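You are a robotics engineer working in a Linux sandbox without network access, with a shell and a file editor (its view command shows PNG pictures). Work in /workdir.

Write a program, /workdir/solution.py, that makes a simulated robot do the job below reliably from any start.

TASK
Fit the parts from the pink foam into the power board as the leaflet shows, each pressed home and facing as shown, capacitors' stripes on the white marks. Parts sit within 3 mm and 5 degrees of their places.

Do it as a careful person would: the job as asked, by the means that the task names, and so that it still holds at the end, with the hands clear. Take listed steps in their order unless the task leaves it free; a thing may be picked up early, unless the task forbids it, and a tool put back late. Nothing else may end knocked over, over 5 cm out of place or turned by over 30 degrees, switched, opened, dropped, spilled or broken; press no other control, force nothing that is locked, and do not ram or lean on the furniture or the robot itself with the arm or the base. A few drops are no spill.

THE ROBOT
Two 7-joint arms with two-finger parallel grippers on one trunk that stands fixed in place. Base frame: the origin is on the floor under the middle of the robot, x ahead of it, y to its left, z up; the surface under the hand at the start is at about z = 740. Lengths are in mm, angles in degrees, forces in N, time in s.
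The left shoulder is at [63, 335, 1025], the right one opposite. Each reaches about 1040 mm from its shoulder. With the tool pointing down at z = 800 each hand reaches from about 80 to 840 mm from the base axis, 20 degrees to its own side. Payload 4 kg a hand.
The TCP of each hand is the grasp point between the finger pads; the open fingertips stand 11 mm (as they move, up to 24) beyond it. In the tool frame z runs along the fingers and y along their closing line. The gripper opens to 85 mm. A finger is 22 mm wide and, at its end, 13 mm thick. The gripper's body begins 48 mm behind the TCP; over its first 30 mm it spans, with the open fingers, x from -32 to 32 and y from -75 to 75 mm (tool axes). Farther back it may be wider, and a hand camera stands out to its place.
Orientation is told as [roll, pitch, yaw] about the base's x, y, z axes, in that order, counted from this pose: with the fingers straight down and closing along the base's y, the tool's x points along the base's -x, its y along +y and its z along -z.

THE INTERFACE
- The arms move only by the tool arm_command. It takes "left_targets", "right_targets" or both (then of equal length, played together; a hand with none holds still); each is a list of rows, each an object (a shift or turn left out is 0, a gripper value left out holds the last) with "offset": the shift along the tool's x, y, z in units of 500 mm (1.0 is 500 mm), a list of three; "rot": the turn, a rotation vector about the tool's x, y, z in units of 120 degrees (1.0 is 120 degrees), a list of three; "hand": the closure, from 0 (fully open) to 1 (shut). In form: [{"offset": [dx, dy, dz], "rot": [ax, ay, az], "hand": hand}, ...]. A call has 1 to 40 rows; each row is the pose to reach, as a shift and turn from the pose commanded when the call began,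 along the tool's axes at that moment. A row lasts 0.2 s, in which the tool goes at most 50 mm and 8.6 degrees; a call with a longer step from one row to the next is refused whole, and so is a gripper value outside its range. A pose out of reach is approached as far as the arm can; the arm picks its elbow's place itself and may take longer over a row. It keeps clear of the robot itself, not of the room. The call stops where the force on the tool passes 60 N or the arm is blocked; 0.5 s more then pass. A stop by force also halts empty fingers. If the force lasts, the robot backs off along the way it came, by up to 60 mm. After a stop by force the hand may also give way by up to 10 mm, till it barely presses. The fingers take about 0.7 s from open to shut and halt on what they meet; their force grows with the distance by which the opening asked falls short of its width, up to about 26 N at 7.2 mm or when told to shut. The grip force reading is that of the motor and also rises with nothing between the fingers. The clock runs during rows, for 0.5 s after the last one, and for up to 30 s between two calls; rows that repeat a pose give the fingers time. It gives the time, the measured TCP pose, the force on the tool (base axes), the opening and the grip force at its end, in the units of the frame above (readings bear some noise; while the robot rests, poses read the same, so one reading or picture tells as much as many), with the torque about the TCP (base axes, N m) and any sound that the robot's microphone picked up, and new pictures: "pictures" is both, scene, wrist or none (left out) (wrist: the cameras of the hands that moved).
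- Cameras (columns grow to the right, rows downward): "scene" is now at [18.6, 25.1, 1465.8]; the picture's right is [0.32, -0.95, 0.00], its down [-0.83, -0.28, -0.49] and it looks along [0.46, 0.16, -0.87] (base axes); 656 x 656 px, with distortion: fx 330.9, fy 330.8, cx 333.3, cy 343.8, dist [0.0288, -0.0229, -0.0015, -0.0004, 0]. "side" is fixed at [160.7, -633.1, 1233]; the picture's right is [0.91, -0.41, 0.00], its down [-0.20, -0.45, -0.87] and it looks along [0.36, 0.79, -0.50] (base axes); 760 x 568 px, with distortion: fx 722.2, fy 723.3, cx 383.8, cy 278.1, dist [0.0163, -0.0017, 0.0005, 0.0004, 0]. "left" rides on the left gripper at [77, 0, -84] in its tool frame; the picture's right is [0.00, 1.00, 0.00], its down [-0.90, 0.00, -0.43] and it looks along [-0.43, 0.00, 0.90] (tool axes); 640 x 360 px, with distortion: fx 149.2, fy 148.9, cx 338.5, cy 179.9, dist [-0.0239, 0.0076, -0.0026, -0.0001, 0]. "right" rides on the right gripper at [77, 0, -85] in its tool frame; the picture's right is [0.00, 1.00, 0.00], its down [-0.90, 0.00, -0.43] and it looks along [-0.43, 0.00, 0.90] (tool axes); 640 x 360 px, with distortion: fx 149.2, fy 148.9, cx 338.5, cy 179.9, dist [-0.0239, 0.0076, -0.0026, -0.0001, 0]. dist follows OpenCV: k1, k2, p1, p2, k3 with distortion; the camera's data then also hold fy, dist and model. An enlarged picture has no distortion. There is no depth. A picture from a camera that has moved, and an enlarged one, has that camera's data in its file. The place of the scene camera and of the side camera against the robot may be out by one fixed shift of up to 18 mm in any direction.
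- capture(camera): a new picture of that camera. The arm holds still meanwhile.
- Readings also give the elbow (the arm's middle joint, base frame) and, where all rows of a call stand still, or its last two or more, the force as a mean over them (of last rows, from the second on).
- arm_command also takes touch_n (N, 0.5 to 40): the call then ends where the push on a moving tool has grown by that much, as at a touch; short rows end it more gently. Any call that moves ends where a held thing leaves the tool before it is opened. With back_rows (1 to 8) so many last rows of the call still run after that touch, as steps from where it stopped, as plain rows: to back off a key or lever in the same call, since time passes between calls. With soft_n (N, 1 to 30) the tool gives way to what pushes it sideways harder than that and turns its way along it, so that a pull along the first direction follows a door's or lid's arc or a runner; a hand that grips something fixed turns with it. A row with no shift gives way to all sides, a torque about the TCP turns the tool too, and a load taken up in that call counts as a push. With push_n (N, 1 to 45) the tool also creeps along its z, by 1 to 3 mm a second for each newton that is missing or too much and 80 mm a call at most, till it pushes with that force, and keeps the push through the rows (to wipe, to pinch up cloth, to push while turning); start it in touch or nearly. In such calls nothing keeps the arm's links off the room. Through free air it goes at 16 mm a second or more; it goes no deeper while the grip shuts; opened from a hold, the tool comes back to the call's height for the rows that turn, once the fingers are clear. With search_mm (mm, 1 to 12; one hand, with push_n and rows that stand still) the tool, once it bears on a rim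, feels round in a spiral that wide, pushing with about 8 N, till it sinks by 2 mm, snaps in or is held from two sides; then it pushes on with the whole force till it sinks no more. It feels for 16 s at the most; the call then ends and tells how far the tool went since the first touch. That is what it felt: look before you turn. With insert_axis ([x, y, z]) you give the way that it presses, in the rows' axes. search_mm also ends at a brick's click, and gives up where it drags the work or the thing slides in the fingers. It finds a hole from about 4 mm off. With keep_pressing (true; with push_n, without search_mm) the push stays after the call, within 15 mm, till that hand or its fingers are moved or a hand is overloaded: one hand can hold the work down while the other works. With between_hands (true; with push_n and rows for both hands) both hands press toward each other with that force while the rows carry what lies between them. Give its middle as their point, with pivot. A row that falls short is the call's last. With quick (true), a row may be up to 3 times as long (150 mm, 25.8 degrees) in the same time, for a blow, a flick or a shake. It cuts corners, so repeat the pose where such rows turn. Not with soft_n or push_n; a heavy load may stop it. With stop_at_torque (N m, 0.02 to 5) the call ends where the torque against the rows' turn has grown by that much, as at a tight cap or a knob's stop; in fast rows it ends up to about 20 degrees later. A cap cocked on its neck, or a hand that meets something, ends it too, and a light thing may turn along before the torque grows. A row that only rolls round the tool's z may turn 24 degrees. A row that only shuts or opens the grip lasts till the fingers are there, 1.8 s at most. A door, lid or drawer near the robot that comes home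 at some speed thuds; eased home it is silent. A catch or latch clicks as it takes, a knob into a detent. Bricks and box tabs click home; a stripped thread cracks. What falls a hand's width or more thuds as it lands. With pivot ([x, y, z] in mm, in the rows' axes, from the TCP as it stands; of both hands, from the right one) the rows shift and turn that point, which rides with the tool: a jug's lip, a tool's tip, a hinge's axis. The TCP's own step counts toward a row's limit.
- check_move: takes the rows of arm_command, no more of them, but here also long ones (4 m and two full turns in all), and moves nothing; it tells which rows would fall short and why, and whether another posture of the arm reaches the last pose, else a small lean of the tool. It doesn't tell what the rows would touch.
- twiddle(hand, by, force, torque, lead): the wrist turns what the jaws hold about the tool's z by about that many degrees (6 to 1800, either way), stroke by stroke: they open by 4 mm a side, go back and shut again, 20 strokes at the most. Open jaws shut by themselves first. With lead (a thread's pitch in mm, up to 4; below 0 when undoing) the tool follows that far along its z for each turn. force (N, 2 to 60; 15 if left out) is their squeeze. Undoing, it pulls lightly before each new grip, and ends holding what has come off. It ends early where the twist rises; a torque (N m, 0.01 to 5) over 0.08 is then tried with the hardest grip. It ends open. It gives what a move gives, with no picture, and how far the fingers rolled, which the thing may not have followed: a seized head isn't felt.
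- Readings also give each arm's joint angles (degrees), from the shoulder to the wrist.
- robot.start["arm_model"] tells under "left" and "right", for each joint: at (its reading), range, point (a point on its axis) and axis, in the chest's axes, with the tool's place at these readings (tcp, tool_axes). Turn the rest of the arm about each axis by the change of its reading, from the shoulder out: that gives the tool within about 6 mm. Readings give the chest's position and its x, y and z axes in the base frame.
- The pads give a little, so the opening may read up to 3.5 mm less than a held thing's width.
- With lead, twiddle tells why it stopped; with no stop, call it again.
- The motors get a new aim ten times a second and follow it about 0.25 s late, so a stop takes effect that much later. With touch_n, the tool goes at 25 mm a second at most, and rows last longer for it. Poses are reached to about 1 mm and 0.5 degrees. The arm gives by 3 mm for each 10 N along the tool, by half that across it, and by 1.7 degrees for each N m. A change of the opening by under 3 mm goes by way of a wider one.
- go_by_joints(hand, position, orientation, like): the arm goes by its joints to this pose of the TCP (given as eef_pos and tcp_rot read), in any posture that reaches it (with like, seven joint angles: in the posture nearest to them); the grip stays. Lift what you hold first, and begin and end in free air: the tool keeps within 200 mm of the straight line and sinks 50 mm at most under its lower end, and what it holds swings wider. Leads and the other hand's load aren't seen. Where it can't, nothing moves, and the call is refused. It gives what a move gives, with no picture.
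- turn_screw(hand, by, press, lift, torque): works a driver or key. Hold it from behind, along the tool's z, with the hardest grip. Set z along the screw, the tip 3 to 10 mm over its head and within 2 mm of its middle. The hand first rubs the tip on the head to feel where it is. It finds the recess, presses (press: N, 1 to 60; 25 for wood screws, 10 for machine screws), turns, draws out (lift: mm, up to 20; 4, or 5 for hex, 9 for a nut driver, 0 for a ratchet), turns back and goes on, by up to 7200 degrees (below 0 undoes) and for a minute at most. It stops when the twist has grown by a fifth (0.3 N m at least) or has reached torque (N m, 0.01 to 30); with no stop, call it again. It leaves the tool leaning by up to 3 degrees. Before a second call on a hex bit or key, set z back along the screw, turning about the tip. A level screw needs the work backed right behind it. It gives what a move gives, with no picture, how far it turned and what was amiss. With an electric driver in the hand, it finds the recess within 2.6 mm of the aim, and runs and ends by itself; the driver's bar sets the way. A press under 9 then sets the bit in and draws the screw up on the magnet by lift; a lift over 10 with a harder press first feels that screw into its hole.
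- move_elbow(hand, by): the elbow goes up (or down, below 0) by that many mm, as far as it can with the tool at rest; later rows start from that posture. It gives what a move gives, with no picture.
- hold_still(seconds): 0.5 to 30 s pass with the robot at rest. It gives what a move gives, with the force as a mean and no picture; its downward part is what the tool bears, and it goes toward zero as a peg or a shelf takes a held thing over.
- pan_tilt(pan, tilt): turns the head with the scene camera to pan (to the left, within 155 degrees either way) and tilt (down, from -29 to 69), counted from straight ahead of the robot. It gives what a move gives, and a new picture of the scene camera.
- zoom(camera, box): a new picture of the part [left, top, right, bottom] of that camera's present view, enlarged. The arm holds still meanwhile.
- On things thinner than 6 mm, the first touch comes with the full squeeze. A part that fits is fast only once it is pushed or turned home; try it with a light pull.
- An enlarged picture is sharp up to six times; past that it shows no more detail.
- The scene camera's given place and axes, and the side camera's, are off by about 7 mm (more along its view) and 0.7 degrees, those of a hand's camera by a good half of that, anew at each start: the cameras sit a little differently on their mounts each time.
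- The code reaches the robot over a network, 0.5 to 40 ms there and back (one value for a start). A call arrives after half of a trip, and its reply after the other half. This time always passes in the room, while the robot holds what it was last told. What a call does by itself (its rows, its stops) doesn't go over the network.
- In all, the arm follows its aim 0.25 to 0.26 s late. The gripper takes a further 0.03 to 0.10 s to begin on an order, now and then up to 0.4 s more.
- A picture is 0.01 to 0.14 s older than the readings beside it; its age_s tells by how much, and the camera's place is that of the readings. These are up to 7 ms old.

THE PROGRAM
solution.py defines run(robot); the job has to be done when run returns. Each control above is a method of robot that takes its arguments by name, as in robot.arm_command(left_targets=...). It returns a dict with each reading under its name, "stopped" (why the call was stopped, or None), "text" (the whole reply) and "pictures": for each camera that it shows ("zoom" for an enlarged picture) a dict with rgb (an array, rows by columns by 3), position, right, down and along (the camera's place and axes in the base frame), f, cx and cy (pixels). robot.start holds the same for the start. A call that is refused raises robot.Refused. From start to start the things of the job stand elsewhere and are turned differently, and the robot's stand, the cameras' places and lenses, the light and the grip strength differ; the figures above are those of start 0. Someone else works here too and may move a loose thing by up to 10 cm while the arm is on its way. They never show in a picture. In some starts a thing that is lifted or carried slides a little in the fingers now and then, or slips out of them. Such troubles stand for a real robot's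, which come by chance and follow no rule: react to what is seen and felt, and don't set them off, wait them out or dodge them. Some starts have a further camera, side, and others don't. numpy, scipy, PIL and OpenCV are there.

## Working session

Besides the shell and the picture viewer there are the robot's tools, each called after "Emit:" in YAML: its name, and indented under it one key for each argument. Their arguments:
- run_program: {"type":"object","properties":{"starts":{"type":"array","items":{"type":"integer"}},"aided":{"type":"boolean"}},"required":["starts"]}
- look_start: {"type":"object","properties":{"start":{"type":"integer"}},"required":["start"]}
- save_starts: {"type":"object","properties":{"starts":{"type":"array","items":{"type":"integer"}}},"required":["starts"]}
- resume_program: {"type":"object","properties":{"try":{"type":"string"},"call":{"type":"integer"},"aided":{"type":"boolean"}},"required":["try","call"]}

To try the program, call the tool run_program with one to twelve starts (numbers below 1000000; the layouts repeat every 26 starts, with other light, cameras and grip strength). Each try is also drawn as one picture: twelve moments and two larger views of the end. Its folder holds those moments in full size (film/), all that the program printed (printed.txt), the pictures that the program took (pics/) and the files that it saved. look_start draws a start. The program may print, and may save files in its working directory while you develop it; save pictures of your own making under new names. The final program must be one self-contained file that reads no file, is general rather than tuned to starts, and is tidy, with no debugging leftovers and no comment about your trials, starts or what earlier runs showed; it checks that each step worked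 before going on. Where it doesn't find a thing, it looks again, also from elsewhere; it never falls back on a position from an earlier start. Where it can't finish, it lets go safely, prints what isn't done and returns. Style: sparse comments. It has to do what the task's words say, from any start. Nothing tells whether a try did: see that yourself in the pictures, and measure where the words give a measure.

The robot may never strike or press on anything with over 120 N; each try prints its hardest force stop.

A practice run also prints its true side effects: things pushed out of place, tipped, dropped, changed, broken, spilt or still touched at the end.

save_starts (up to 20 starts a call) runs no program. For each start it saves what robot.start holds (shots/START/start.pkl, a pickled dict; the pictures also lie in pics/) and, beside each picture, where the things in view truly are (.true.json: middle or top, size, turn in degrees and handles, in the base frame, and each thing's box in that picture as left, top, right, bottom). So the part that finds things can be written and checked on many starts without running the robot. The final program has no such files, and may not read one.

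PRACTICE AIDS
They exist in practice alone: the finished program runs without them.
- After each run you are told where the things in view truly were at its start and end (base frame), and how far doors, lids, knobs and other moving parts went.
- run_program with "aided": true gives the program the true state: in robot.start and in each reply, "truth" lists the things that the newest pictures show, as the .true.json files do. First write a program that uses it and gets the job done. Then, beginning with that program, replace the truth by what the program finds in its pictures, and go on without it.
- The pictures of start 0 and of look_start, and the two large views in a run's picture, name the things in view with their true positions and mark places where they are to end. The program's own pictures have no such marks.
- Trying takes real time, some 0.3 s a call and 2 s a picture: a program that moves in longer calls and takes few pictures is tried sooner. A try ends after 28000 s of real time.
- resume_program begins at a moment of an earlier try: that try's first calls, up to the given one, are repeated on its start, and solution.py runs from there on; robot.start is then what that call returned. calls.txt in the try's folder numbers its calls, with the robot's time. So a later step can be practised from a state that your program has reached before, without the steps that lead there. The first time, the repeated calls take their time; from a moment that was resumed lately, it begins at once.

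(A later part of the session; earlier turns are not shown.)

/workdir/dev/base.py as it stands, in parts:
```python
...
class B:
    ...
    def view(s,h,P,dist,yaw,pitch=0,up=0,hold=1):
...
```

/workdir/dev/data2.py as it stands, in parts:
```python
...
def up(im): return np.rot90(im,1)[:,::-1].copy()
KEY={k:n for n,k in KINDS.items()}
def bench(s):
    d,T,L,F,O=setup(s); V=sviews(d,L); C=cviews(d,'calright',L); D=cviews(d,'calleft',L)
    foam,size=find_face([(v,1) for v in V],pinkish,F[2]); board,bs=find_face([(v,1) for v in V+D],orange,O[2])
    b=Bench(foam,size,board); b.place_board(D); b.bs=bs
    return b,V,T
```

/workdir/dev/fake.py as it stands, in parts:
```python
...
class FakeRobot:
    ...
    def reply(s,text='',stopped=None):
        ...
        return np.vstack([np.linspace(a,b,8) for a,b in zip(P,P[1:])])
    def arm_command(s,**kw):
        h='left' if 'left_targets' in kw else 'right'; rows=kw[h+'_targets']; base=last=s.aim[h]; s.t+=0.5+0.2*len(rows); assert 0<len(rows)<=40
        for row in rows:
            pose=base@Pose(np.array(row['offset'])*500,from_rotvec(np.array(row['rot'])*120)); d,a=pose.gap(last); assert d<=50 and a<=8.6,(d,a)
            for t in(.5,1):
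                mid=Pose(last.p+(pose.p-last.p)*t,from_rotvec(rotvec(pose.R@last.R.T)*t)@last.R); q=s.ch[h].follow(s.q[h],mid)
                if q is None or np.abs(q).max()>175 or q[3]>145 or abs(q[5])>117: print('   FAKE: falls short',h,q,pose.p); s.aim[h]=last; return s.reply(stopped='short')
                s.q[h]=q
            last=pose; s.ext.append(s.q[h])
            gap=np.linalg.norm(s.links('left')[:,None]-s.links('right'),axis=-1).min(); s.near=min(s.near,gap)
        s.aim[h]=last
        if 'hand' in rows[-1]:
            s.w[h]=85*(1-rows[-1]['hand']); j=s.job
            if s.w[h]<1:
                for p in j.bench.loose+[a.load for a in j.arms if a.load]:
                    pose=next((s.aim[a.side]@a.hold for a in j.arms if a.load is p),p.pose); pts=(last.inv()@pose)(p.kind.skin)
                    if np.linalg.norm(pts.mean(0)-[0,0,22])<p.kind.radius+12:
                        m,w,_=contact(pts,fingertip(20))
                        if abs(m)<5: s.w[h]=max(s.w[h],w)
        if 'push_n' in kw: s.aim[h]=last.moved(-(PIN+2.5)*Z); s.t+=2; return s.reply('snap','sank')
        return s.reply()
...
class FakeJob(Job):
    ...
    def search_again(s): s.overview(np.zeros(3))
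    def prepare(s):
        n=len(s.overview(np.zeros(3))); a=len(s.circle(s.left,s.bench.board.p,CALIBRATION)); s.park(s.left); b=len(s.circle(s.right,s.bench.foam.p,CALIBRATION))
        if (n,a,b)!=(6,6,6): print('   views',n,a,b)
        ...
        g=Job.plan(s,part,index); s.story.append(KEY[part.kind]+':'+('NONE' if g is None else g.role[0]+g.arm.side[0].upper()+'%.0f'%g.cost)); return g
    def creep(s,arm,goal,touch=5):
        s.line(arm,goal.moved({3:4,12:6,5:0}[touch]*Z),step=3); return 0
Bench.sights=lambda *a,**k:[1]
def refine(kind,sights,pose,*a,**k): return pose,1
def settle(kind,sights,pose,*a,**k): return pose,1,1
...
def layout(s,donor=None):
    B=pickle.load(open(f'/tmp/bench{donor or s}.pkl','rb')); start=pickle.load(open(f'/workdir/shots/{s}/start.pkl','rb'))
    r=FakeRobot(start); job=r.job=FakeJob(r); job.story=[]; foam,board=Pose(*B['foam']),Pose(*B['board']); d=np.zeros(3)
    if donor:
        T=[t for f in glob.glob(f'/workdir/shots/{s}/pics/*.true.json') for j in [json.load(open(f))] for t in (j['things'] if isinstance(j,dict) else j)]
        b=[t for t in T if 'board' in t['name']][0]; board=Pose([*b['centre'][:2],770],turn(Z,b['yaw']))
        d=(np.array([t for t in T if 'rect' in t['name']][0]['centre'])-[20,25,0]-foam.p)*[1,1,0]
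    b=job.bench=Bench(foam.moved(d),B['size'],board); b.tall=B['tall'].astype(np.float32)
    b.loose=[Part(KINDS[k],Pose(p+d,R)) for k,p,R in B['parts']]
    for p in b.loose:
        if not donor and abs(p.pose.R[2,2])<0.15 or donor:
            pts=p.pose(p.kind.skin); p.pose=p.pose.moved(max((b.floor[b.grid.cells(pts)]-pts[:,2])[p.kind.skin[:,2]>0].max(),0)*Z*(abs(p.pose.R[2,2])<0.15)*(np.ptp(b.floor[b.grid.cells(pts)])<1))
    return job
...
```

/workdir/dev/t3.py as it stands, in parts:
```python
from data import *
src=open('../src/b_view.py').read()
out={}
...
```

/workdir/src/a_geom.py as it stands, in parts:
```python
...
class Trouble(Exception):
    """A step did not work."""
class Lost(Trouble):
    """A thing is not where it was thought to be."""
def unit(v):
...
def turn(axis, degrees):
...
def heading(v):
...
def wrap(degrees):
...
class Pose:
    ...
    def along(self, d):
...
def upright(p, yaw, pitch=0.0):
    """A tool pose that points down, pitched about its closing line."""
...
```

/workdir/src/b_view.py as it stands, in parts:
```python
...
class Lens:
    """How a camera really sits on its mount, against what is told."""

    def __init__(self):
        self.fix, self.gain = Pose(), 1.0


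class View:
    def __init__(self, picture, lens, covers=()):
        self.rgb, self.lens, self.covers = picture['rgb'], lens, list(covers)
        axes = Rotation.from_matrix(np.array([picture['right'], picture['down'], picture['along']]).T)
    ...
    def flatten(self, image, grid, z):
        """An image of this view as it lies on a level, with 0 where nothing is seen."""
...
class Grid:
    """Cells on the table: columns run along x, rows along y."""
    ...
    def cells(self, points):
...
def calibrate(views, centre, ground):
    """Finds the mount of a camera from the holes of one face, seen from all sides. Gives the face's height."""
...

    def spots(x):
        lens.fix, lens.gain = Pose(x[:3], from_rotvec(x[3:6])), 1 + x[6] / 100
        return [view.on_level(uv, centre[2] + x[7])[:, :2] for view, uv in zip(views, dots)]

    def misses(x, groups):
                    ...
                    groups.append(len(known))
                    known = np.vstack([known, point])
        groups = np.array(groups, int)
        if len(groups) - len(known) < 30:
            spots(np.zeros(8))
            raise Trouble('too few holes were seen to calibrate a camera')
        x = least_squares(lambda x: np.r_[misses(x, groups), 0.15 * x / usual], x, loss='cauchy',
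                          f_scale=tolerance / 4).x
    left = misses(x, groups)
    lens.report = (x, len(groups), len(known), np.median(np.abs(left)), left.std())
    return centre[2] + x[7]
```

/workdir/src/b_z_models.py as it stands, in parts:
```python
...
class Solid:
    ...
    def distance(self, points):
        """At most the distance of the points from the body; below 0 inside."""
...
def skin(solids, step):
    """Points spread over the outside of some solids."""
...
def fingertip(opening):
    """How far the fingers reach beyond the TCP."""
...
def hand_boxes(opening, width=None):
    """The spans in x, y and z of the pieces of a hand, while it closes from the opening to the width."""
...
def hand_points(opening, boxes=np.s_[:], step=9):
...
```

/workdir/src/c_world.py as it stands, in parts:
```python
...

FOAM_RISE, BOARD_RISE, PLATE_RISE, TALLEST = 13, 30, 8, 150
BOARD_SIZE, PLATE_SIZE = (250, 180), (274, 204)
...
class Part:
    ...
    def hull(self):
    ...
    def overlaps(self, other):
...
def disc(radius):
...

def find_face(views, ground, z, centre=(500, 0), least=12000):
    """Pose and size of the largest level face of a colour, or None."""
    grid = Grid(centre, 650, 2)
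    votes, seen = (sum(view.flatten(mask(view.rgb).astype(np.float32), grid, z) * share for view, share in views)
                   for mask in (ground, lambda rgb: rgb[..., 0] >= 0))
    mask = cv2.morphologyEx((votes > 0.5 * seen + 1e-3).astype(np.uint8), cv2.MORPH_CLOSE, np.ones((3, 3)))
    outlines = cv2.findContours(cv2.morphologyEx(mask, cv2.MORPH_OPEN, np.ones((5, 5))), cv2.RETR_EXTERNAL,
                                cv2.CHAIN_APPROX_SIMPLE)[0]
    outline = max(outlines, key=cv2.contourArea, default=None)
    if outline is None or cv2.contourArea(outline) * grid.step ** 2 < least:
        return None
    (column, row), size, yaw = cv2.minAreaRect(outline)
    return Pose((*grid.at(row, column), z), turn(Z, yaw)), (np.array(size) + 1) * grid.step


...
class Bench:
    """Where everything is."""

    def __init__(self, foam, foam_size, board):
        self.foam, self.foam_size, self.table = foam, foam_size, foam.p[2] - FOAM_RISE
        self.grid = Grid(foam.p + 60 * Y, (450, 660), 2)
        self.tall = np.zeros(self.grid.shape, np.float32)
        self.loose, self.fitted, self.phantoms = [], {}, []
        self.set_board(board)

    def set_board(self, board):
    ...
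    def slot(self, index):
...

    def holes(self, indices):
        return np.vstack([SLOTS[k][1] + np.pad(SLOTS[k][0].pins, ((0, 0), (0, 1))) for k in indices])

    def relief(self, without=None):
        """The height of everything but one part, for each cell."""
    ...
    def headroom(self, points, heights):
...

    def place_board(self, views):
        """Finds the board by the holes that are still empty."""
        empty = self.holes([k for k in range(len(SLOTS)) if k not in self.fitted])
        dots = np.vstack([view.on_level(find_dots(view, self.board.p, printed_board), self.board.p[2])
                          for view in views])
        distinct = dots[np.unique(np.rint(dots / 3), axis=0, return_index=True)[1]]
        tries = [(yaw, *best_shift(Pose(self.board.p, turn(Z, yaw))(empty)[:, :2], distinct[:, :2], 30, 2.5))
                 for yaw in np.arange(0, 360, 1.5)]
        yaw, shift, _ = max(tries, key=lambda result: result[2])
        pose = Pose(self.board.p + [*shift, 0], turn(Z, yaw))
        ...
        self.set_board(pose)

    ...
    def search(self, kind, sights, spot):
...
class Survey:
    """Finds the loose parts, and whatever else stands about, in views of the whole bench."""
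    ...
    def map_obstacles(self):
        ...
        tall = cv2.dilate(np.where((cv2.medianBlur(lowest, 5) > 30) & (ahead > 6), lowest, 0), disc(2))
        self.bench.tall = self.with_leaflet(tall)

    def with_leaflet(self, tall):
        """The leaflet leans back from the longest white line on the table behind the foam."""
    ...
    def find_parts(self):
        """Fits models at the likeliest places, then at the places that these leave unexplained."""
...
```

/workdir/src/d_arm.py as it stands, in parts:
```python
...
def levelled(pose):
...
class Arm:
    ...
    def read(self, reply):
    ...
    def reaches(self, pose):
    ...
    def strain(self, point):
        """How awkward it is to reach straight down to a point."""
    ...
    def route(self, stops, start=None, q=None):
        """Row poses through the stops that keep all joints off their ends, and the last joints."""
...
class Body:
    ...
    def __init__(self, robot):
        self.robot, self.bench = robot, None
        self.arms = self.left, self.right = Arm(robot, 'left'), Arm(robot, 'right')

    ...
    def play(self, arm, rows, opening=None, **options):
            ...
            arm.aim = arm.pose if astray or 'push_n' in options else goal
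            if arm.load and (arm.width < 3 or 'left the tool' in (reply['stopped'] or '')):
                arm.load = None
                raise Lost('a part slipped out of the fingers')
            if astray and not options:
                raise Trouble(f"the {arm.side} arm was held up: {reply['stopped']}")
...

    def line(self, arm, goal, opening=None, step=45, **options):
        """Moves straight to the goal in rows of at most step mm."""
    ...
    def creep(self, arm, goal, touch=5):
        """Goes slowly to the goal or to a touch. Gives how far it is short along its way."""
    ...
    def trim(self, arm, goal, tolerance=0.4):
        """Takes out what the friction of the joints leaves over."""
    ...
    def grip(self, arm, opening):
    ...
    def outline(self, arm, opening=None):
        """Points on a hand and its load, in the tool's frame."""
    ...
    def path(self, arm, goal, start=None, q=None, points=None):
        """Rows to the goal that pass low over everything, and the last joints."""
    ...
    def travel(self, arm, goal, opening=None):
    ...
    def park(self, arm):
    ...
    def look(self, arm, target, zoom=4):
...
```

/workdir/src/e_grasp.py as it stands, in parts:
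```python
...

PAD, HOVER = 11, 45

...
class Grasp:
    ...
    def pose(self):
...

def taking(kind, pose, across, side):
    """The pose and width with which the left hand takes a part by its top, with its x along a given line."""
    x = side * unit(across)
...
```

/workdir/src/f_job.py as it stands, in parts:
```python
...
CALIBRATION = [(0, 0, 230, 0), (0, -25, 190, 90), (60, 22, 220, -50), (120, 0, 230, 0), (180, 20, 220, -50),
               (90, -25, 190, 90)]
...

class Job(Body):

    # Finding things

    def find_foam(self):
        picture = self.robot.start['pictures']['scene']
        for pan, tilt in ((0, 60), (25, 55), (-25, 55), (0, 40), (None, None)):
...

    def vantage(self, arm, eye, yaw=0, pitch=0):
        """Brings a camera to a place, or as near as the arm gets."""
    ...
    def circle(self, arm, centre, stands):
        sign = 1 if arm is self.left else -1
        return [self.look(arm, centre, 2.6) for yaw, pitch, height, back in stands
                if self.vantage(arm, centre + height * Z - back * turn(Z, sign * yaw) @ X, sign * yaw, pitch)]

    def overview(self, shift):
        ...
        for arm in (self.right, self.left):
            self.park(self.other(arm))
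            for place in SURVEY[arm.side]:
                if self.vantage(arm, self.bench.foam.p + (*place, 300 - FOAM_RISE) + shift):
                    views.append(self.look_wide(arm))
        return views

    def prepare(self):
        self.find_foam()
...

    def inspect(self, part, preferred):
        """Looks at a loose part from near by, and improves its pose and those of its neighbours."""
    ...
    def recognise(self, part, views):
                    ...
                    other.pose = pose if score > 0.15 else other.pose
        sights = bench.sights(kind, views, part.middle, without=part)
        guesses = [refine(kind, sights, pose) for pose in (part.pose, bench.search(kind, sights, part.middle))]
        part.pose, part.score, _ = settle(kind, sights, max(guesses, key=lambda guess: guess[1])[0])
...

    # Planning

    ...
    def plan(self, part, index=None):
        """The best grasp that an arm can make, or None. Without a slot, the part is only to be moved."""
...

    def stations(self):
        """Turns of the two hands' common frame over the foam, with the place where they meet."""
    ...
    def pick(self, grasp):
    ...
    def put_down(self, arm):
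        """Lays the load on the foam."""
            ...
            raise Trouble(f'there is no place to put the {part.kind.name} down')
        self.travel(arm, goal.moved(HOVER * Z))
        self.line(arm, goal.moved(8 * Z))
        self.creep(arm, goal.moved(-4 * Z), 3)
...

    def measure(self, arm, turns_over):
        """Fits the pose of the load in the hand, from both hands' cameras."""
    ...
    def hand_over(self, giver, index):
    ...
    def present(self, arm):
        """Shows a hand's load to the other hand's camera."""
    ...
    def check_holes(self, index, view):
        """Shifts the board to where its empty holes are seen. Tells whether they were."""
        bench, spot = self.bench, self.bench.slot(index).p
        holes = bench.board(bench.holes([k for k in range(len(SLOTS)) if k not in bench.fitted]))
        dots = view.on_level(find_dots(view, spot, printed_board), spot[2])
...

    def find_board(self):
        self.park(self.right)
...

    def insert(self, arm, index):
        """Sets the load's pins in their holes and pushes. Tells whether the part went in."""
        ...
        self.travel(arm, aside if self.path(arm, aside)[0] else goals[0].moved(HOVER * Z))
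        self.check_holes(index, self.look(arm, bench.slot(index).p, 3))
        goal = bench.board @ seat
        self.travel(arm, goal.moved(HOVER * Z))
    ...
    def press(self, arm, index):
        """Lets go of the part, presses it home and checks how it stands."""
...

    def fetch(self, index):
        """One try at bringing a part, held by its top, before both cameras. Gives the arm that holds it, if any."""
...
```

```bash
cd /workdir/dev; cat t23.py t24.py t10.py data.py | head -120; cat > t30.py <<'E'
from fake import *
ims=[]
for s,key in((13,'AC'),(15,'C4'),(1,'AC')):
    job=layout(s); b=job.bench
    for p in b.loose:
        if KEY[p.kind]==key:
            r=b.relief(); c=b.grid.cells(p.middle); n=50
            im=cv2.applyColorMap(np.clip((r[c[0]-n:c[0]+n,c[1]-n:c[1]+n]-b.table)*6,0,255).astype(np.uint8),cv2.COLORMAP_JET)
            ims.append(cv2.resize(up(im),None,fx=5,fy=5,interpolation=0)); print(s,key,p.middle,p.pose.R[:,2].round(2),p.pose.R[:,0].round(2))
cv2.imwrite('/workdir/pics/t.png',np.hstack(ims))
E
OMP_NUM_THREADS=1 python3 t30.py
```

```text
from fake import *
for s,key in((13,'AC'),(15,'C4'),(1,'AC')):
    job=layout(s); b=job.bench
    for p in b.loose:
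        if p.kind is KINDS[key]:
            print(s,key,p.middle,'axes\n',p.pose.R.T,'far',[np.linalg.norm((p.middle-a.chain.shoulder)[:2]).round() for a in job.arms],'foam',b.foam.inv()(p.middle),b.foam_size/2,'tall',b.tall[b.grid.cells(p.middle+np.array([[0,0,0],[15,0,0],[-15,0,0],[0,15,0],[0,-15,0],[40,0,0]]))])
            print('  near',[(KEY[o.kind],(o.middle-p.middle).round()) for o in b.loose if o is not p and np.linalg.norm(o.middle-p.middle)<55])
            ob=b.obstacles(p)
            for R in orientations(p):
                c=place_fingers(p,R,'move',ob)
                if len(c)>1: print('    ',R[:,2],R[:,1],'%.1f'%c[0],[int(a.stretch(c[1].along(-HOVER*Z))) for a in job.arms],'%.0f'%b.headroom(c[1](hand_points(c[3],np.s_[9:])),b.relief(p)))
from fake import *
job=layout(16); b=job.bench
try: job.work()
except Trouble as e: print(e)
arm=job.right; part,hold=arm.load,arm.hold
spot,down=b.free_spot([a.chain.shoulder for a in job.arms]),resting(part.kind,hold); print(spot,down,hold.p,hold.R,arm.aim.R,arm.q)
pitch = np.clip(np.degrees(np.arctan2(down[0], down[2])), -45, 45); points,relief=job.outline(arm),b.relief()
for yaw in range(-180,180,30):
    R = turn(Z, yaw) @ levelled(arm.aim).R @ turn(Y, -pitch)
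    goal = Pose(spot - R @ hold(part.kind.middle), R); goal=goal.moved(-b.headroom(goal(points), relief)*Z)
    print(yaw,goal(hold(part.kind.skin))[:,2].min()-spot[2],arm.stretch(goal),bool(job.path(arm, goal.moved(HOVER * Z))[0]))
from data2 import *
for s in map(int,sys.argv[1:]):
    t0=time.time(); b,V,T=bench(s); t1=time.time()
    tb=[t for t in T if 'board' in t['name']][0]
    sv=Survey(b,V); sv.find_parts(); sv.map_obstacles(); t2=t3=time.time()
    print(s,'foam',b.foam.p,'%.1f'%heading(b.foam.R[:,0]),b.foam_size,'board',b.board.p-tb['centre'],'%.1f'%wrap(heading(b.board.R[:,0])-tb['yaw']),b.bs,'t %.1f %.1f %.1f'%(t1-t0,t2-t1,t3-t2))
    out=[]
    for p in b.loose:
        c=p.pose(p.kind.middle-[0,0,3]); tt=[t for t in T if key(t)==KEY[p.kind]]
        e=min([np.linalg.norm(c-t['centre']) for t in tt],default=-1)
        out.append('%s %.2f%s'%(KEY[p.kind],p.score,' e%.0f'%e if e>12 else ''))
    print('  ',len(b.loose),len(sv.tries),', '.join(out))
    rej=sorted([(p.score,KEY[p.kind]) for p in sv.tries if p not in b.loose and not any(p.overlaps(o) for o in b.loose)],reverse=True)[:6]
    print('   rejected',' '.join('%s %.2f'%(k,sc) for sc,k in rej))
    g=Grid(b.foam.p+[0,60,0],(300,480),1.0); im=mosaic(V,g,748)
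    for p in b.loose:
        cv2.polylines(im,[cv2.convexHull(((p.hull.corners[:,:2]-g.low)/g.step).astype(np.int32))],True,(255,0,255),1)
    im=up(im)
    for p in b.loose:
        c=(p.middle[:2]-g.low)/g.step; cv2.putText(im,KEY[p.kind],(int(g.shape[0]-c[1])+12,int(g.shape[1]-c[0])-8),0,.45,(255,255,255),1)
    h=up(np.clip((b.relief()-b.table)*1.5,0,255).astype(np.uint8))
    mont(f's{s}',[im,h],2)
    pickle.dump(dict(foam=(b.foam.p,b.foam.R),size=b.foam_size,board=(b.board.p,b.board.R),tall=b.tall,bare=b.bare,parts=[(KEY[p.kind],p.pose.p,p.pose.R) for p in b.loose]),open(f'/tmp/bench{s}.pkl','wb'))
import sys; sys.path.insert(0,'/workdir/dev')
from off import *
import load, time
load.load(globals())
def truth(d):
    T=pickle.load(open(f'/workdir/runs/{d}/start.pkl','rb'))['truth']
    return T['things'] if isinstance(T,dict) else T
def views(d,tag,lenses):
    out=[]
    for p in pics(d,tag):
        v=View(p,lenses[p['cam']]); v.rec=p['rec']; v.cam=p['cam']; out.append(v)
    return out
S12=[1,2,9,10,13,15,16,19,20,21,22,24]
def setup(s,run='012'):
    d=f'{run}_start{s}'; T=truth(d)
    F=np.array([t for t in T if 'rect' in t['name']][0]['centre'])*[1,1,0]+[-15,-20,753]
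    O=np.array([t for t in T if 'board' in t['name']][0]['centre'])*[1,1,0]+[0,0,769]
    L={'left':Lens(),'right':Lens()}
    try: X_=pickle.load(open(f'/tmp/lens{run}_{s}.pkl','rb'))
    except Exception:
        X_={}
        for c,C,g in(('right',F,pinkish),('left',O,printed_board)):
            z=calibrate(views(d,'cal'+c,L)+[v for v in views(d,'survey',L) if v.cam==c],C,g); print(c,z,L[c].report); X_[c]=(L[c].fix.p,L[c].fix.R,L[c].gain,z)
        pickle.dump(X_,open(f'/tmp/lens{run}_{s}.pkl','wb'))
    for c in L: L[c].fix=Pose(*X_[c][:2]); L[c].gain=X_[c][2]
    F[2]=X_['right'][3]; O[2]=X_['left'][3]
    return d,T,L,F,O
NAMES={('mains connector',14):'AC',('output connector',22):'DC',('film capacitor',24):'C4',('mains capacitor',22):'CX',('rectifier',26):'BD',('relay',20):'RY',('electrolytic capacitor',16):'C2',('electrolytic capacitor',13):'C3',('line choke',26):'LF',('standby transformer',23):'T2'}
def key(t): return NAMES.get((t['name'],int(t['size'][0])))
def overlay(view,kind,pose,reach=None,size=250,extra=(),centre=None):
    reach=reach or kind.radius*1.15
    w=Window(view.pose.p,pose(kind.middle) if centre is None else centre,reach,reach/(size//2)*0.9999); 
    im=cv2.warpPerspective(view.rgb,view.matrix[:,:3]@w.to_ray,(w.size,)*2,flags=cv2.INTER_CUBIC|cv2.WARP_INVERSE_MAP)
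    near,owner,normal=w.draw([s.placed(pose) for s in kind.solids]+list(extra))
    e=np.zeros(near.shape,bool)
    for a,b in((np.s_[1:],np.s_[:-1]),(np.s_[:,1:],np.s_[:,:-1])):
        e[a]|=(owner[a]!=owner[b])|((owner[a]>=0)&((normal[a]*normal[b]).sum(-1)<0.8))
    im[e]=(im[e]*0.4+np.array([255,0,255])*0.6).astype(np.uint8)
    return im
def text(im,t,y=12): cv2.putText(im,t,(2,y),0,0.42,(0,0,0),3); cv2.putText(im,t,(2,y),0,0.42,(255,255,255),1); return im
13 AC [314.41 -15.76 749.33] [-0.06 -0.69  0.72] [-1.    0.05 -0.03]
15 C4 [391.46 141.36 745.17] [-1.   -0.01 -0.02] [ 0.01 -1.    0.01]
1 AC [ 535.39 -138.12  749.09] [-0.78 -0.61 -0.16] [-0.18 -0.03  0.98]
```

View /workdir/pics/t.png

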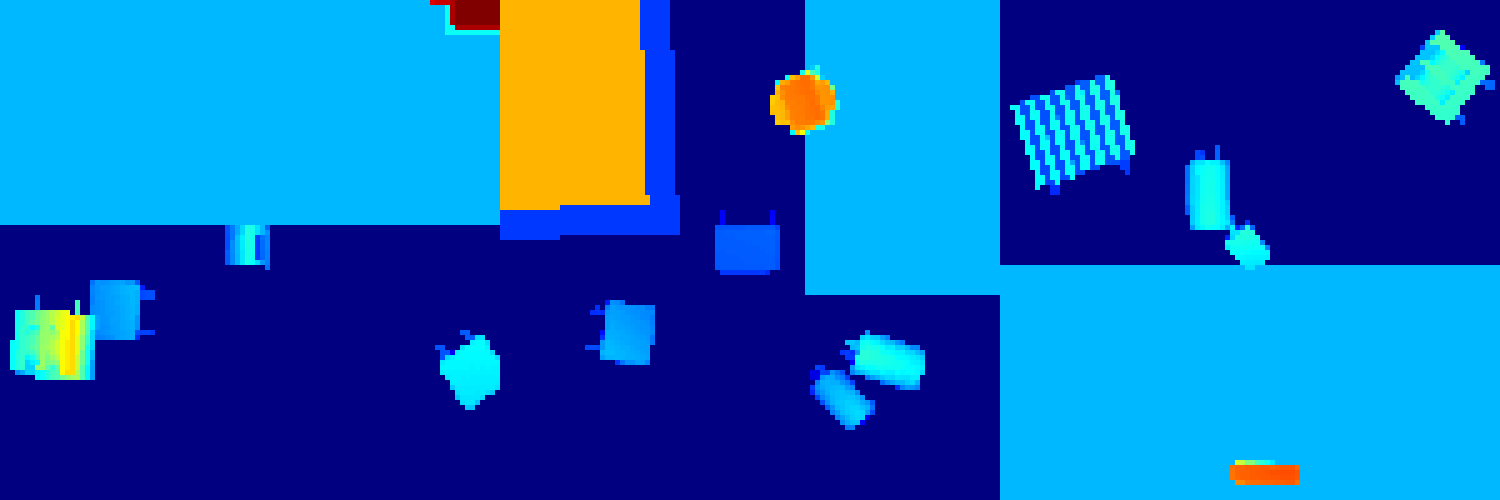

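```bash
cd /workdir; cp -r src /tmp/src_ctx5; python3 - <<'E'
import re
def sub(path,old,new,count=1):
    s=open(path).read(); assert s.count(old)>=1,(path,old); assert count!=1 or s.count(old)==1,(path,old,s.count(old)); open(path,'w').write(s.replace(old,new))
W='src/c_world.py'
sub(W,"FOAM_RISE, BOARD_RISE, PLATE_RISE, TALLEST = 13, 30, 8, 150","TABLE, FOAM_RISE, BOARD_RISE, PLATE_RISE, TALLEST = 740, 13, 30, 8, 150")
sub(W,'''    def __init__(self, foam, foam_size, board):
        self.foam, self.foam_size, self.table = foam, foam_size, foam.p[2] - FOAM_RISE
        self.grid = Grid(foam.p + 60 * Y, (450, 660), 2)
        self.tall = np.zeros(self.grid.shape, np.float32)
        self.loose, self.fitted, self.phantoms = [], {}, []
        self.set_board(board)
''','''    def __init__(self):
        self.table, self.grid = TABLE, Grid((480, 0), (420, 720), 2)
        self.tall = np.zeros(self.grid.shape, np.float32)
        self.floor, self.bare = self.tall + TABLE, self.tall == 0
        self.foam = self.foam_size = self.board = None
        self.loose, self.fitted, self.phantoms = [], {}, []
''')
sub(W,'''    def holes(self, indices):
        return np.vstack([SLOTS[k][1] + np.pad(SLOTS[k][0].pins, ((0, 0), (0, 1))) for k in indices])
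''','''    def empty_holes(self):
        return np.vstack([place + np.pad(kind.pins, ((0, 0), (0, 1)))
                          for index, (kind, place) in enumerate(SLOTS) if index not in self.fitted])
''')
sub(W,'''    def place_board(self, views):
        """Finds the board by the holes that are still empty."""
        empty = self.holes([k for k in range(len(SLOTS)) if k not in self.fitted])
''','''    def place_board(self, views, doubt):
        """Finds the board by the holes that are still empty. Its turn is known to within doubt."""
        empty = self.empty_holes()
''')
sub(W,"for yaw in np.arange(0, 360, 1.5)]","for yaw in heading(self.board.R[:, 0]) + np.arange(-doubt, doubt, 1.5)]")
sub(W,'''        self.bench.tall = self.with_leaflet(tall)
''','''        self.bench.tall, self.bench.bare = self.with_leaflet(tall), bare
''')
sub('src/b_view.py','''    left = misses(x, groups)
    lens.report = (x, len(groups), len(known), np.median(np.abs(left)), left.std())
''','''    spots(x)
''')
A='src/d_arm.py'
sub(A,"self.robot, self.bench = robot, None","self.robot, self.bench = robot, Bench()")
sub(A,'''            if arm.load and (arm.width < 3 or 'left the tool' in (reply['stopped'] or '')):
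                arm.load = None
                raise Lost('a part slipped out of the fingers')
''','''            for holder in self.arms:
                if holder.load and (holder.width < 3 or holder is arm and 'left the tool' in (reply['stopped'] or '')):
                    holder.load = None
                    raise Lost('a part slipped out of the fingers')
''')
G='src/e_grasp.py'
sub(G,'''def taking(kind, pose, across, side):
    """The pose and width with which the left hand takes''','''def shoves(bench, part):
    """Strokes of the shut fingertips that push a part into the open: their merits and first poses."""
    relief, own, points = bench.relief(part), part.pose(part.kind.skin), hand_points(0, step=3)
    free = bench.bare & (relief < own[:, 2].min() + 5)
    room = cv2.distanceTransform(free.astype(np.uint8), cv2.DIST_L2, 3) * bench.grid.step
    relief = cv2.dilate(relief, disc(1))
    for yaw, aside in itertools.product(range(0, 360, 15), range(-8, 9, 4)):
        frame = upright(part.middle, yaw).along(aside * X)
        local, way = frame.inv()(own), frame.R[:, 1]
        start = frame.along((local[:, 1].min() - 17) * Y)
        rise = 2 - min(bench.headroom(start(points) + gone * way, relief) for gone in range(0, STROKE + 1, 4))
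        bite = fingertip(0) - rise - local[np.abs(local[:, 0]) < PAD - 3, 2].min(initial=np.inf)
        gaps = [np.percentile(room[bench.grid.cells(own + gone * way)], 5) for gone in (8, 16, STROKE - 4)]
        if bite > 4:
            outward = way @ unit(part.middle - bench.foam.p)
            yield np.minimum(gaps, 20).sum() + 3 * min(bite, 8) - abs(aside) - 3 * outward, start.moved(rise * Z)


def taking(kind, pose, across, side):
    """The pose and width with which a hand takes''')
sub(G,"PAD, HOVER = 11, 45","PAD, HOVER, STROKE = 11, 45, 32")
J='src/f_job.py'
s=open(J).read()
a=s.index("    def find_foam(self):"); b=s.index("    def vantage(")
s=s[:a]+'''    def find_foam(self, picture):
        for pan, tilt in ((0, 60), (25, 55), (-25, 55), (0, 40), (0, 68)):
            foam = picture and find_face([View(picture, Lens())], pinkish, self.bench.table + FOAM_RISE)
            if foam:
                return foam
            for arm in self.arms:
                self.park(arm)
            picture = self.robot.pan_tilt(pan=pan, tilt=tilt)['pictures']['scene']
        raise Trouble('the pink foam was not found')

'''+s[b:]
s=s.replace('''        sign = 1 if arm is self.left else -1
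        return [self.look(arm, centre, 2.6) for yaw, pitch, height, back in stands
                if self.vantage(arm, centre + height * Z - back * turn(Z, sign * yaw) @ X, sign * yaw, pitch)]
''','''        self.park(self.other(arm))
        views = [self.look(arm, centre, 2.6) for yaw, pitch, height, back in stands
                 if self.vantage(arm, centre + height * Z - back * turn(Z, arm.sign * yaw) @ X, arm.sign * yaw, pitch)]
        if not views:
            raise Trouble(f'the {arm.side} camera found no place to look from')
        return views
''')
a=s.index("    def prepare(self):"); b=s.index("    def inspect(")
s=s[:a]+'''    def prepare(self, first):
        """Finds the foam and the board, calibrates the cameras on their holes and finds the parts."""
        bench = self.bench
        bench.foam, bench.foam_size = self.find_foam(first and self.robot.start['pictures']['scene'])
        views = self.overview(np.zeros(3) if first else RANDOM.uniform((-60, -60, 0), (40, 150, 40)))
        board = find_face(views, orange, bench.table + BOARD_RISE)
        if not board:
            raise Trouble('the board was not found')
        bench.set_board(board[0])
        close = {}
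        for arm, face, ground in ((self.left, bench.board, printed_board), (self.right, bench.foam, pinkish)):
            close[arm] = self.circle(arm, face.p, CALIBRATION)
            face.p[2] = calibrate(close[arm] + [view for view in views if view.lens is arm.lens], face.p, ground)
        bench.table = (bench.foam.p[2] - FOAM_RISE + bench.board.p[2] - BOARD_RISE) / 2
        bench.place_board(close[self.left], 180)
        self.take_stock(views)

    def take_stock(self, views):
        bench = self.bench
        bench.foam, bench.foam_size = find_face(views, pinkish, bench.foam.p[2]) or (bench.foam, bench.foam_size)
        bench.set_board(bench.board)
        survey = Survey(bench, views)
        survey.find_parts()
        survey.map_obstacles()

    def search_again(self):
        """Looks over the whole bench anew, from somewhat elsewhere."""
        bench, views = self.bench, self.overview(RANDOM.uniform((-40, -60, -50), (20, 60, 0)))
        seen, size = find_face(views, orange, bench.board.p[2]) or (bench.board, BOARD_SIZE)
        twist = wrap(2 * heading(bench.board.R.T @ seen.R[:, np.argmax(size)])) / 2
        moved = np.allclose(sorted(size), sorted(BOARD_SIZE), atol=12) and \\
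            (abs(twist) > 2 or np.linalg.norm(seen.p - bench.board.p) > 4)
        if moved:
            bench.board = Pose(seen.p, turn(Z, twist) @ bench.board.R)
        self.take_stock(views)
        if moved:
            bench.place_board(self.circle(self.left, bench.board.p, CALIBRATION[::2]), 6)

'''+s[b:]
a=s.index("        sights = bench.sights(kind, views, part.middle, without=part)\n        guesses"); b=s.index("    # Planning")
s=s[:a]+'''        centre, best = part.middle, (0,)
        for spot in [centre] + [centre + turn(Z, a) @ (14 * X) for a in range(0, 360, 60)]:
            sights = bench.sights(kind, views, spot, without=part)
            if sights and best[0] < 0.25:
                guesses = [refine(kind, sights, pose) for pose in (part.pose, bench.search(kind, sights, spot))]
                pose, score, _ = settle(kind, sights, max(guesses, key=lambda guess: guess[1])[0])
                if score > best[0] and not any(Part(kind, pose).overlaps(o) for o in bench.parts if o is not part and o.kind is kind):
                    best = score, pose
        if best[0] < 0.15:
            bench.phantoms.append((kind, centre))
            bench.loose.remove(part)
            raise Lost(f'the {kind.name} is not where it was seen')
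        part.score, part.pose = best

'''+s[b:]
a=s.index("        pitch = np.clip(np.degrees(np.arctan2(down[0]"); b=s.index("        self.travel(arm, goal.moved(HOVER * Z))\n        self.line(arm, goal.moved(8 * Z))")
s=s[:a]+'''        level = np.degrees(np.arctan2(down[0], down[2]))
        points, relief, options = self.outline(arm), bench.relief(), []
        for pitch, yaw in itertools.product(np.linspace(0, np.clip(level, -45, 45), 5), range(-180, 180, 30)):
            R = turn(Z, yaw) @ levelled(arm.aim).R @ turn(Y, -pitch)
            goal = Pose(spot - R @ hold(part.kind.middle), R)
            goal = goal.moved(-bench.headroom(goal(points), relief) * Z)
            drop = goal(hold(part.kind.skin))[:, 2].min() - spot[2]
            options.append((drop + abs(pitch - level) / 4 + abs(yaw) / 90, goal))
        goal = self.first_reached(arm, options)
        if goal is None:
            raise Trouble(f'there is no place to put the {part.kind.name} down')
'''+s[b:]
s=s.replace('''    def stations(self):''','''    def first_reached(self, arm, options, points=None):
        """Of some poses with their costs, the cheapest that an arm can come down to."""
        for _, goal in sorted(options, key=lambda option: option[0]):
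            rows, q = self.path(arm, goal.moved(HOVER * Z), points=points) if arm.reaches(goal) else (None, None)
            if rows and arm.route([goal], rows[-1], q)[0]:
                return goal
        return None

    def stations(self):''')
s=s.replace('''    def measure(self, arm, turns_over):''','''    def shove(self, part):
        """Pushes a part that no grasp can take into the open."""
        options = [(15 * sum(gap < 8 for gap, _ in map(start.gap, part.failed)) - merit, start)
                   for merit, start in shoves(self.bench, part)]
        for arm in sorted(self.arms, key=lambda arm: arm.strain(part.middle)):
            start = self.first_reached(arm, options, hand_points(arm.width))
            if start:
                break
        else:
            raise Trouble(f'the {part.kind.name} can be neither gripped nor pushed')
        part.failed.append(start)
        self.park(self.other(arm))
        self.travel(arm, start.moved(HOVER * Z), 0)
        self.trim(arm, start.moved(HOVER * Z), 0.7)
        if self.creep(arm, start) < 3:
            short = self.creep(arm, start.along(STROKE * Y), 8)
            part.pose = part.pose.moved(max(STROKE - short - 4, 0) * start.R[:, 1])
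            self.line(arm, arm.aim.along(-3 * Y))
        self.line(arm, arm.aim.moved(HOVER * Z))

    def measure(self, arm, turns_over):''')
s=s.replace("holes = bench.board(bench.holes([k for k in range(len(SLOTS)) if k not in bench.fitted]))","holes = bench.board(bench.empty_holes())")
a=s.index("    def find_board(self):"); b=s.index("    def insert(")
s=s[:a]+s[b:]
s=s.replace('''        self.check_holes(index, self.look(arm, bench.slot(index).p, 3))
''','''        if not self.check_holes(index, self.look(arm, bench.slot(index).p, 3)) and index not in self.doubted:
            self.doubted.add(index)
            raise Lost(f'the holes for the {kind.name} are not where they were seen')
''')
s=s.replace('''class Job(Body):

''','''class Job(Body):
    def __init__(self, robot):
        super().__init__(robot)
        self.doubted = set()

''')
a=s.index("    def fetch(self, index):")
s=s[:a]+'''    def choose(self, index):
        """The part to handle next for a slot: one that is in the way there, else one that belongs there."""
        bench, kind = self.bench, SLOTS[index][0]
        room = bench.slot(index)(kind.skin[::5])
        parts = [part for part in bench.loose if part.hull.distance(room).min() < 14] or \\
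            [part for part in bench.loose if part.kind is kind]
        if not parts:
            bench.phantoms = bench.phantoms[1:]
            raise Lost(f'no {kind.name} was found')
        return min(parts, key=lambda part: 0.3 * len(part.failed) - part.score)

    def fetch(self, index):
        """One try at bringing a part, held by its top, before both cameras. Gives the arm that holds it, if any."""
        part, takers = self.choose(index), self.takers(index)
        if not takers:
            raise Lost('the board is out of reach')
        taker = min(takers, key=takers.get)
        self.inspect(part, taker if part.pose.R[2, 2] > 0.8 else self.other(taker))
        grasp = self.plan(part, index if part.kind is SLOTS[index][0] else None) or self.make_room(part)
        if grasp is None:
            return self.shove(part)
        self.pick(grasp)
        if grasp.role == 'move':
            return self.put_down(grasp.arm)
        if grasp.role == 'give':
            self.hand_over(grasp.arm, index)
            return self.other(grasp.arm)
        self.present(grasp.arm)
        return grasp.arm

    def make_room(self, part):
        """A grasp that takes a neighbour of the part away, or None."""
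        gap = lambda other: part.hull.distance(other.pose(other.kind.skin[::5])).min()
        for other in sorted((other for other in self.bench.loose if other is not part and gap(other) < 16), key=gap):
            if len(other.failed) < 2 and self.plan(other):
                self.inspect(other, self.right)
                return self.plan(other)
        return None

    def fit(self, index):
        arm = self.fetch(index)
        for _ in range(3) if arm else ():
            self.measure(arm, False)
            if self.insert(arm, index):
                return self.press(arm, index)
            self.present(arm)
        if arm:
            raise Trouble(f'the {SLOTS[index][0].name} did not go into its holes')

    def let_go(self):
        """Backs the hands off, and lays down what they hold."""
        skyline, together = self.bench.skyline(), np.linalg.norm(self.left.aim.p - self.right.aim.p) < 130
        for arm in sorted(self.arms, key=lambda arm: arm.load is not None):
            if not arm.load:
                self.grip(arm, max(arm.opening, arm.width + 6))
            if together or self.bench.headroom(arm.aim(self.outline(arm)), skyline) < 0:
                self.line(arm, arm.aim.along(-HOVER * Z), touch_n=25)
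        for arm in self.arms:
            if arm.load:
                self.put_down(arm)

    def finish_step(self, indices):
        """Fits the parts of one step of the leaflet, and clears up after each trouble."""
        troubles, troubled, lost = 0, False, False
        for _ in range(20 + 5 * len(indices)):
            left = [index for index in indices if index not in self.bench.fitted]
            if not left:
                return
            try:
                if troubled:
                    self.let_go()
                if lost:
                    self.search_again()
                troubled = lost = False
                self.fit(left[troubles // 4 % len(left)])
            except (Trouble, self.robot.Refused) as trouble:
                print('trying again:', trouble)
                troubles, troubled = troubles + 1, True
                lost = lost or isinstance(trouble, Lost) or troubles % 3 == 0
        raise Trouble('a step of the leaflet could not be finished')

    def work(self):
        for attempt in range(4):
            try:
                self.prepare(attempt == 0)
                break
            except (Trouble, self.robot.Refused) as trouble:
                print('looking again:', trouble)
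        else:
            raise Trouble('the things of the job were not found')
        numbers = itertools.count()
        for step in STEPS:
            self.finish_step([next(numbers) for _ in step])

    def stand_back(self):
        for action in (self.let_go, lambda: self.park(self.left), lambda: self.park(self.right)):
            try:
                action()
            except (Trouble, self.robot.Refused) as trouble:
                print('while standing back:', trouble)


def run(robot):
    job = Job(robot)
    try:
        job.work()
    except Trouble as trouble:
        print('stopped:', trouble)
    finally:
        job.stand_back()
    missing = [kind.name for index, (kind, _) in enumerate(SLOTS) if index not in job.bench.fitted]
    print('not fitted: ' + ', '.join(missing) if missing else 'all parts are fitted')
'''
open(J,'w').write(s)
sub(W,'''def find_face(views, ground, z, centre=(500, 0), least=12000):
    """Pose and size of the largest level face of a colour, or None."""
    grid = Grid(centre, 650, 2)
    votes, seen = (sum(view.flatten(mask(view.rgb).astype(np.float32), grid, z) * share for view, share in views)
''','''def find_face(views, ground, z):
    """Pose and size of the largest level face of a colour, or None."""
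    grid = Grid((500, 0), 650, 2)
    votes, seen = (sum(view.flatten(mask(view.rgb).astype(np.float32), grid, z) for view in views)
''')
sub(W,"cv2.contourArea(outline) * grid.step ** 2 < least:","cv2.contourArea(outline) * grid.step ** 2 < 25000:")
# dev side
sub('dev/data2.py','''    foam,size=find_face([(v,1) for v in V],pinkish,F[2]); board,bs=find_face([(v,1) for v in V+D],orange,O[2])
    b=Bench(foam,size,board); b.place_board(D); b.bs=bs''','''    foam,size=find_face(V,pinkish,F[2]); board,bs=find_face(V,orange,O[2])
    b=Bench(); b.foam,b.foam_size=foam,size; b.set_board(board); b.place_board(D,180); b.bs=bs; b.rect=board''')
sub('dev/data.py',"print(c,z,L[c].report); ","")
sub('dev/t10.py',"len(sv.tries),","")
s=open('dev/t10.py').read(); s=re.sub(r"    rej=.*\n    print\('   rejected.*\n","    print('   rect',b.rect.p-b.board.p,'%.1f'%((heading(b.rect.R[:,0])-heading(b.board.R[:,0])+45)%90-45))\n",s); open('dev/t10.py','w').write(s)
sub('dev/fake.py',"b=job.bench=Bench(foam.moved(d),B['size'],board); b.tall=B['tall'].astype(np.float32)","b=job.bench; b.foam,b.foam_size=foam.moved(d),B['size']; b.set_board(board); sh=np.rint(d[1::-1]/2).astype(int); b.tall=np.roll(B['tall'].astype(np.float32),sh,(0,1)); b.bare=np.roll(B['bare'],sh,(0,1))")
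sub('dev/fake.py',"    def prepare(s):","    def prepare(s,first):")
sub('dev/fake.py',"{3:4,12:6,5:0}[touch]","{3:4,12:6,5:0,8:0}[touch]")
sub('dev/fake.py',"    def creep(s,","    def shove(s,part): s.story.append('SHOVE'); return Job.shove(s,part)\n    def creep(s,")
sub('dev/fake.py',"s.near=min(s.near,gap)","s.near=min(s.near,gap); s.hands(h,pose)")
sub('dev/fake.py',"    def arm_command(s,","""    def hands(s,h,pose):
        o='left' if h=='right' else 'right'
        if np.linalg.norm(pose.p-s.aim[o].p)>330: return
        P=(s.aim[o].inv()@pose)(hand_points(s.w[h],np.s_[4:])); B=hand_boxes(s.w[o])
        d=np.linalg.norm(np.maximum(np.maximum(B[:,:,0]-P[:,None],P[:,None]-B[:,:,1]),0),axis=-1).min()
        if d<4: print('   FAKE: hands %.0f'%d,h,pose.p,[f.name for f in traceback.extract_stack()[-7:-3]])
    def arm_command(s,""")
E
cd dev; (OMP_NUM_THREADS=1 python3 t10.py 1 2 9 10 13 15 > /tmp/a.txt 2>&1 & OMP_NUM_THREADS=1 python3 t10.py 16 19 20 21 22 24 > /tmp/b.txt 2>&1; wait); cat /tmp/a.txt /tmp/b.txt
```

```text
1 foam [ 425.   -170.    752.84] 90.0 [266. 196.] board [ 0.46 -0.52 14.97] 0.5 [253.62 183.51] t 4.6 30.8 0.0
   19 C1 0.39, DC 0.49, HS 0.36, HS 0.36, T1 0.29, LF 0.34, LF 0.34, T2 0.35, C4 0.33, C2 0.27, CX 0.27, BD 0.25, AC 0.26, C3 0.22, C2 0.21, C2 0.20, C3 0.21, CX 0.20, RY 0.17
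   rect [-0.21 -0.3   0.  ] -0.2
2 foam [ 424.   -120.    753.18] 90.0 [266. 194.] board [ 0.33 -0.28 14.67] 0.1 [252.54 183.59] t 3.9 16.2 0.0
   19 HS 0.41, T1 0.36, LF 0.44, LF 0.43, C1 0.37, BD 0.40, T2 0.38, C3 0.38, AC 0.42, RY 0.35, C2 0.33, DC 0.34, C3 0.28, HS 0.19, CX 0.23, C2 0.17, C2 0.15, CX 0.15, C4 0.13
   rect [-0.03 -0.15 -0.  ] 0.1
9 foam [ 622.   -170.    753.23] 90.0 [266. 194.] board [ 0.15  0.18 14.71] -0.1 [183.56 252.36] t 2.9 15.0 0.0
   19 HS 0.38, LF 0.39, LF 0.37, HS 0.32, BD 0.38, T1 0.27, C1 0.29, C2 0.31, T2 0.31, C4 0.30, C2 0.28, DC 0.30, RY 0.26, AC 0.28, CX 0.23, CX 0.22, C3 0.21, C2 0.19, C3 0.17
   rect [ 0.09 -0.26  0.  ] -0.0
10 foam [ 372.   -120.    752.97] 0.0 [194. 266.] board [-0.54  0.09 14.82] 0.4 [182. 252.] t 3.3 17.0 0.0
   19 HS 0.47, LF 0.43, T2 0.46, C1 0.36, BD 0.39, DC 0.43, HS 0.27, C2 0.31, T1 0.23, C4 0.32, C3 0.32, AC 0.35, C3 0.31, CX 0.28, C2 0.22, CX 0.22, LF 0.17, C2 0.17, RY 0.15
   rect [-0.46 -0.09  0.  ] -0.4
13 foam [424.   -20.   753.27] 90.0 [266. 194.] board [ 0.49 -0.34 14.62] 0.4 [182.96 252.45] t 3.8 15.1 0.0
   19 HS 0.45, HS 0.44, T1 0.39, C1 0.38, BD 0.40, DC 0.40, AC 0.42, LF 0.33, C2 0.34, T2 0.34, LF 0.30, C2 0.31, C3 0.33, C3 0.30, C2 0.26, C4 0.26, CX 0.23, CX 0.23, RY 0.11
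   rect [ 0.33 -0.69 -0.  ] 0.4
15 foam [474.   -19.   753.41] 90.0 [264. 194.] board [ 0.03  0.24 15.17] 0.0 [253.38 182.67] t 3.2 16.2 0.0
   19 C1 0.50, T1 0.39, RY 0.46, AC 0.52, BD 0.40, T2 0.39, LF 0.35, C3 0.36, HS 0.27, HS 0.24, C2 0.28, C4 0.24, CX 0.22, CX 0.22, C2 0.21, LF 0.18, C2 0.18, DC 0.17, C3 0.16
   rect [ 0.17 -0.37 -0.  ] -0.1
16 foam [ 573.   -119.    753.16] 90.0 [264. 196.] board [-0.21  0.6  14.92] 0.4 [252.76 183.2 ] t 3.9 28.6 0.0
   19 AC 0.54, LF 0.42, HS 0.34, T1 0.28, BD 0.37, C3 0.38, HS 0.29, DC 0.37, T2 0.33, C3 0.32, CX 0.30, CX 0.30, C1 0.23, C2 0.22, C2 0.16, C2 0.15, C4 0.14, RY 0.13, LF 0.11
   rect [-0.1  -0.53  0.  ] 0.0
19 foam [523.   -70.   752.99] 0.0 [196. 266.] board [ 0.21  0.12 15.3 ] -0.2 [183.5  253.13] t 3.2 15.9 0.0
   19 T1 0.39, HS 0.41, LF 0.41, DC 0.47, C1 0.35, LF 0.39, BD 0.41, C2 0.41, T2 0.41, AC 0.43, C2 0.34, HS 0.27, CX 0.34, C3 0.30, RY 0.29, CX 0.24, C2 0.22, C4 0.20, C3 0.12
   rect [ 0.11 -0.42 -0.  ] 0.1
20 foam [ 423.   -170.    753.19] 0.0 [196. 266.] board [-0.23  0.37 15.01] -0.5 [183.11 252.44] t 3.0 16.9 0.0
   19 DC 0.48, BD 0.39, HS 0.32, HS 0.30, T1 0.26, LF 0.32, T2 0.35, AC 0.39, C1 0.26, C4 0.31, CX 0.31, C3 0.30, LF 0.24, C2 0.21, C2 0.20, RY 0.15, C2 0.12, C3 0.11, CX 0.09
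   rect [ 0.33 -0.39 -0.  ] -0.1
21 foam [ 372.   -119.    752.83] 90.0 [264. 194.] board [-0.63  0.04 14.73] 0.2 [252.75 183.49] t 3.1 14.5 0.0
   19 T1 0.37, HS 0.36, LF 0.40, BD 0.41, DC 0.45, T2 0.37, HS 0.29, LF 0.33, RY 0.34, C2 0.31, C3 0.33, C1 0.25, C3 0.29, AC 0.31, C2 0.24, CX 0.25, CX 0.24, C2 0.22, C4 0.19
   rect [ 0.2 -0.4  0. ] 0.1
22 foam [ 475.   -120.    753.18] 90.0 [266. 196.] board [ 0.43 -0.22 14.91] 0.0 [252.79 183.14] t 3.4 16.8 0.0
   18 HS 0.44, T1 0.38, HS 0.35, T2 0.44, BD 0.41, C1 0.33, LF 0.35, DC 0.38, AC 0.40, C3 0.35, C3 0.34, C4 0.32, C2 0.28, RY 0.27, C2 0.17, C2 0.16, LF 0.11 e231, CX 0.12
   rect [-0.17 -0.45 -0.  ] 0.0
24 foam [ 424.   -220.    753.09] 90.0 [266. 198.] board [ 0.25 -0.38 15.39] 0.3 [182.87 252.81] t 3.1 18.0 0.0
   18 T1 0.40, C1 0.41, HS 0.37, LF 0.39, BD 0.39, LF 0.35, T2 0.38, DC 0.40, AC 0.41, C2 0.33, HS 0.26, RY 0.32, C3 0.31, C4 0.25, C2 0.23, C3 0.22, C2 0.20, CX 0.19
   rect [-0.18 -0.62 -0.  ] -0.1
```

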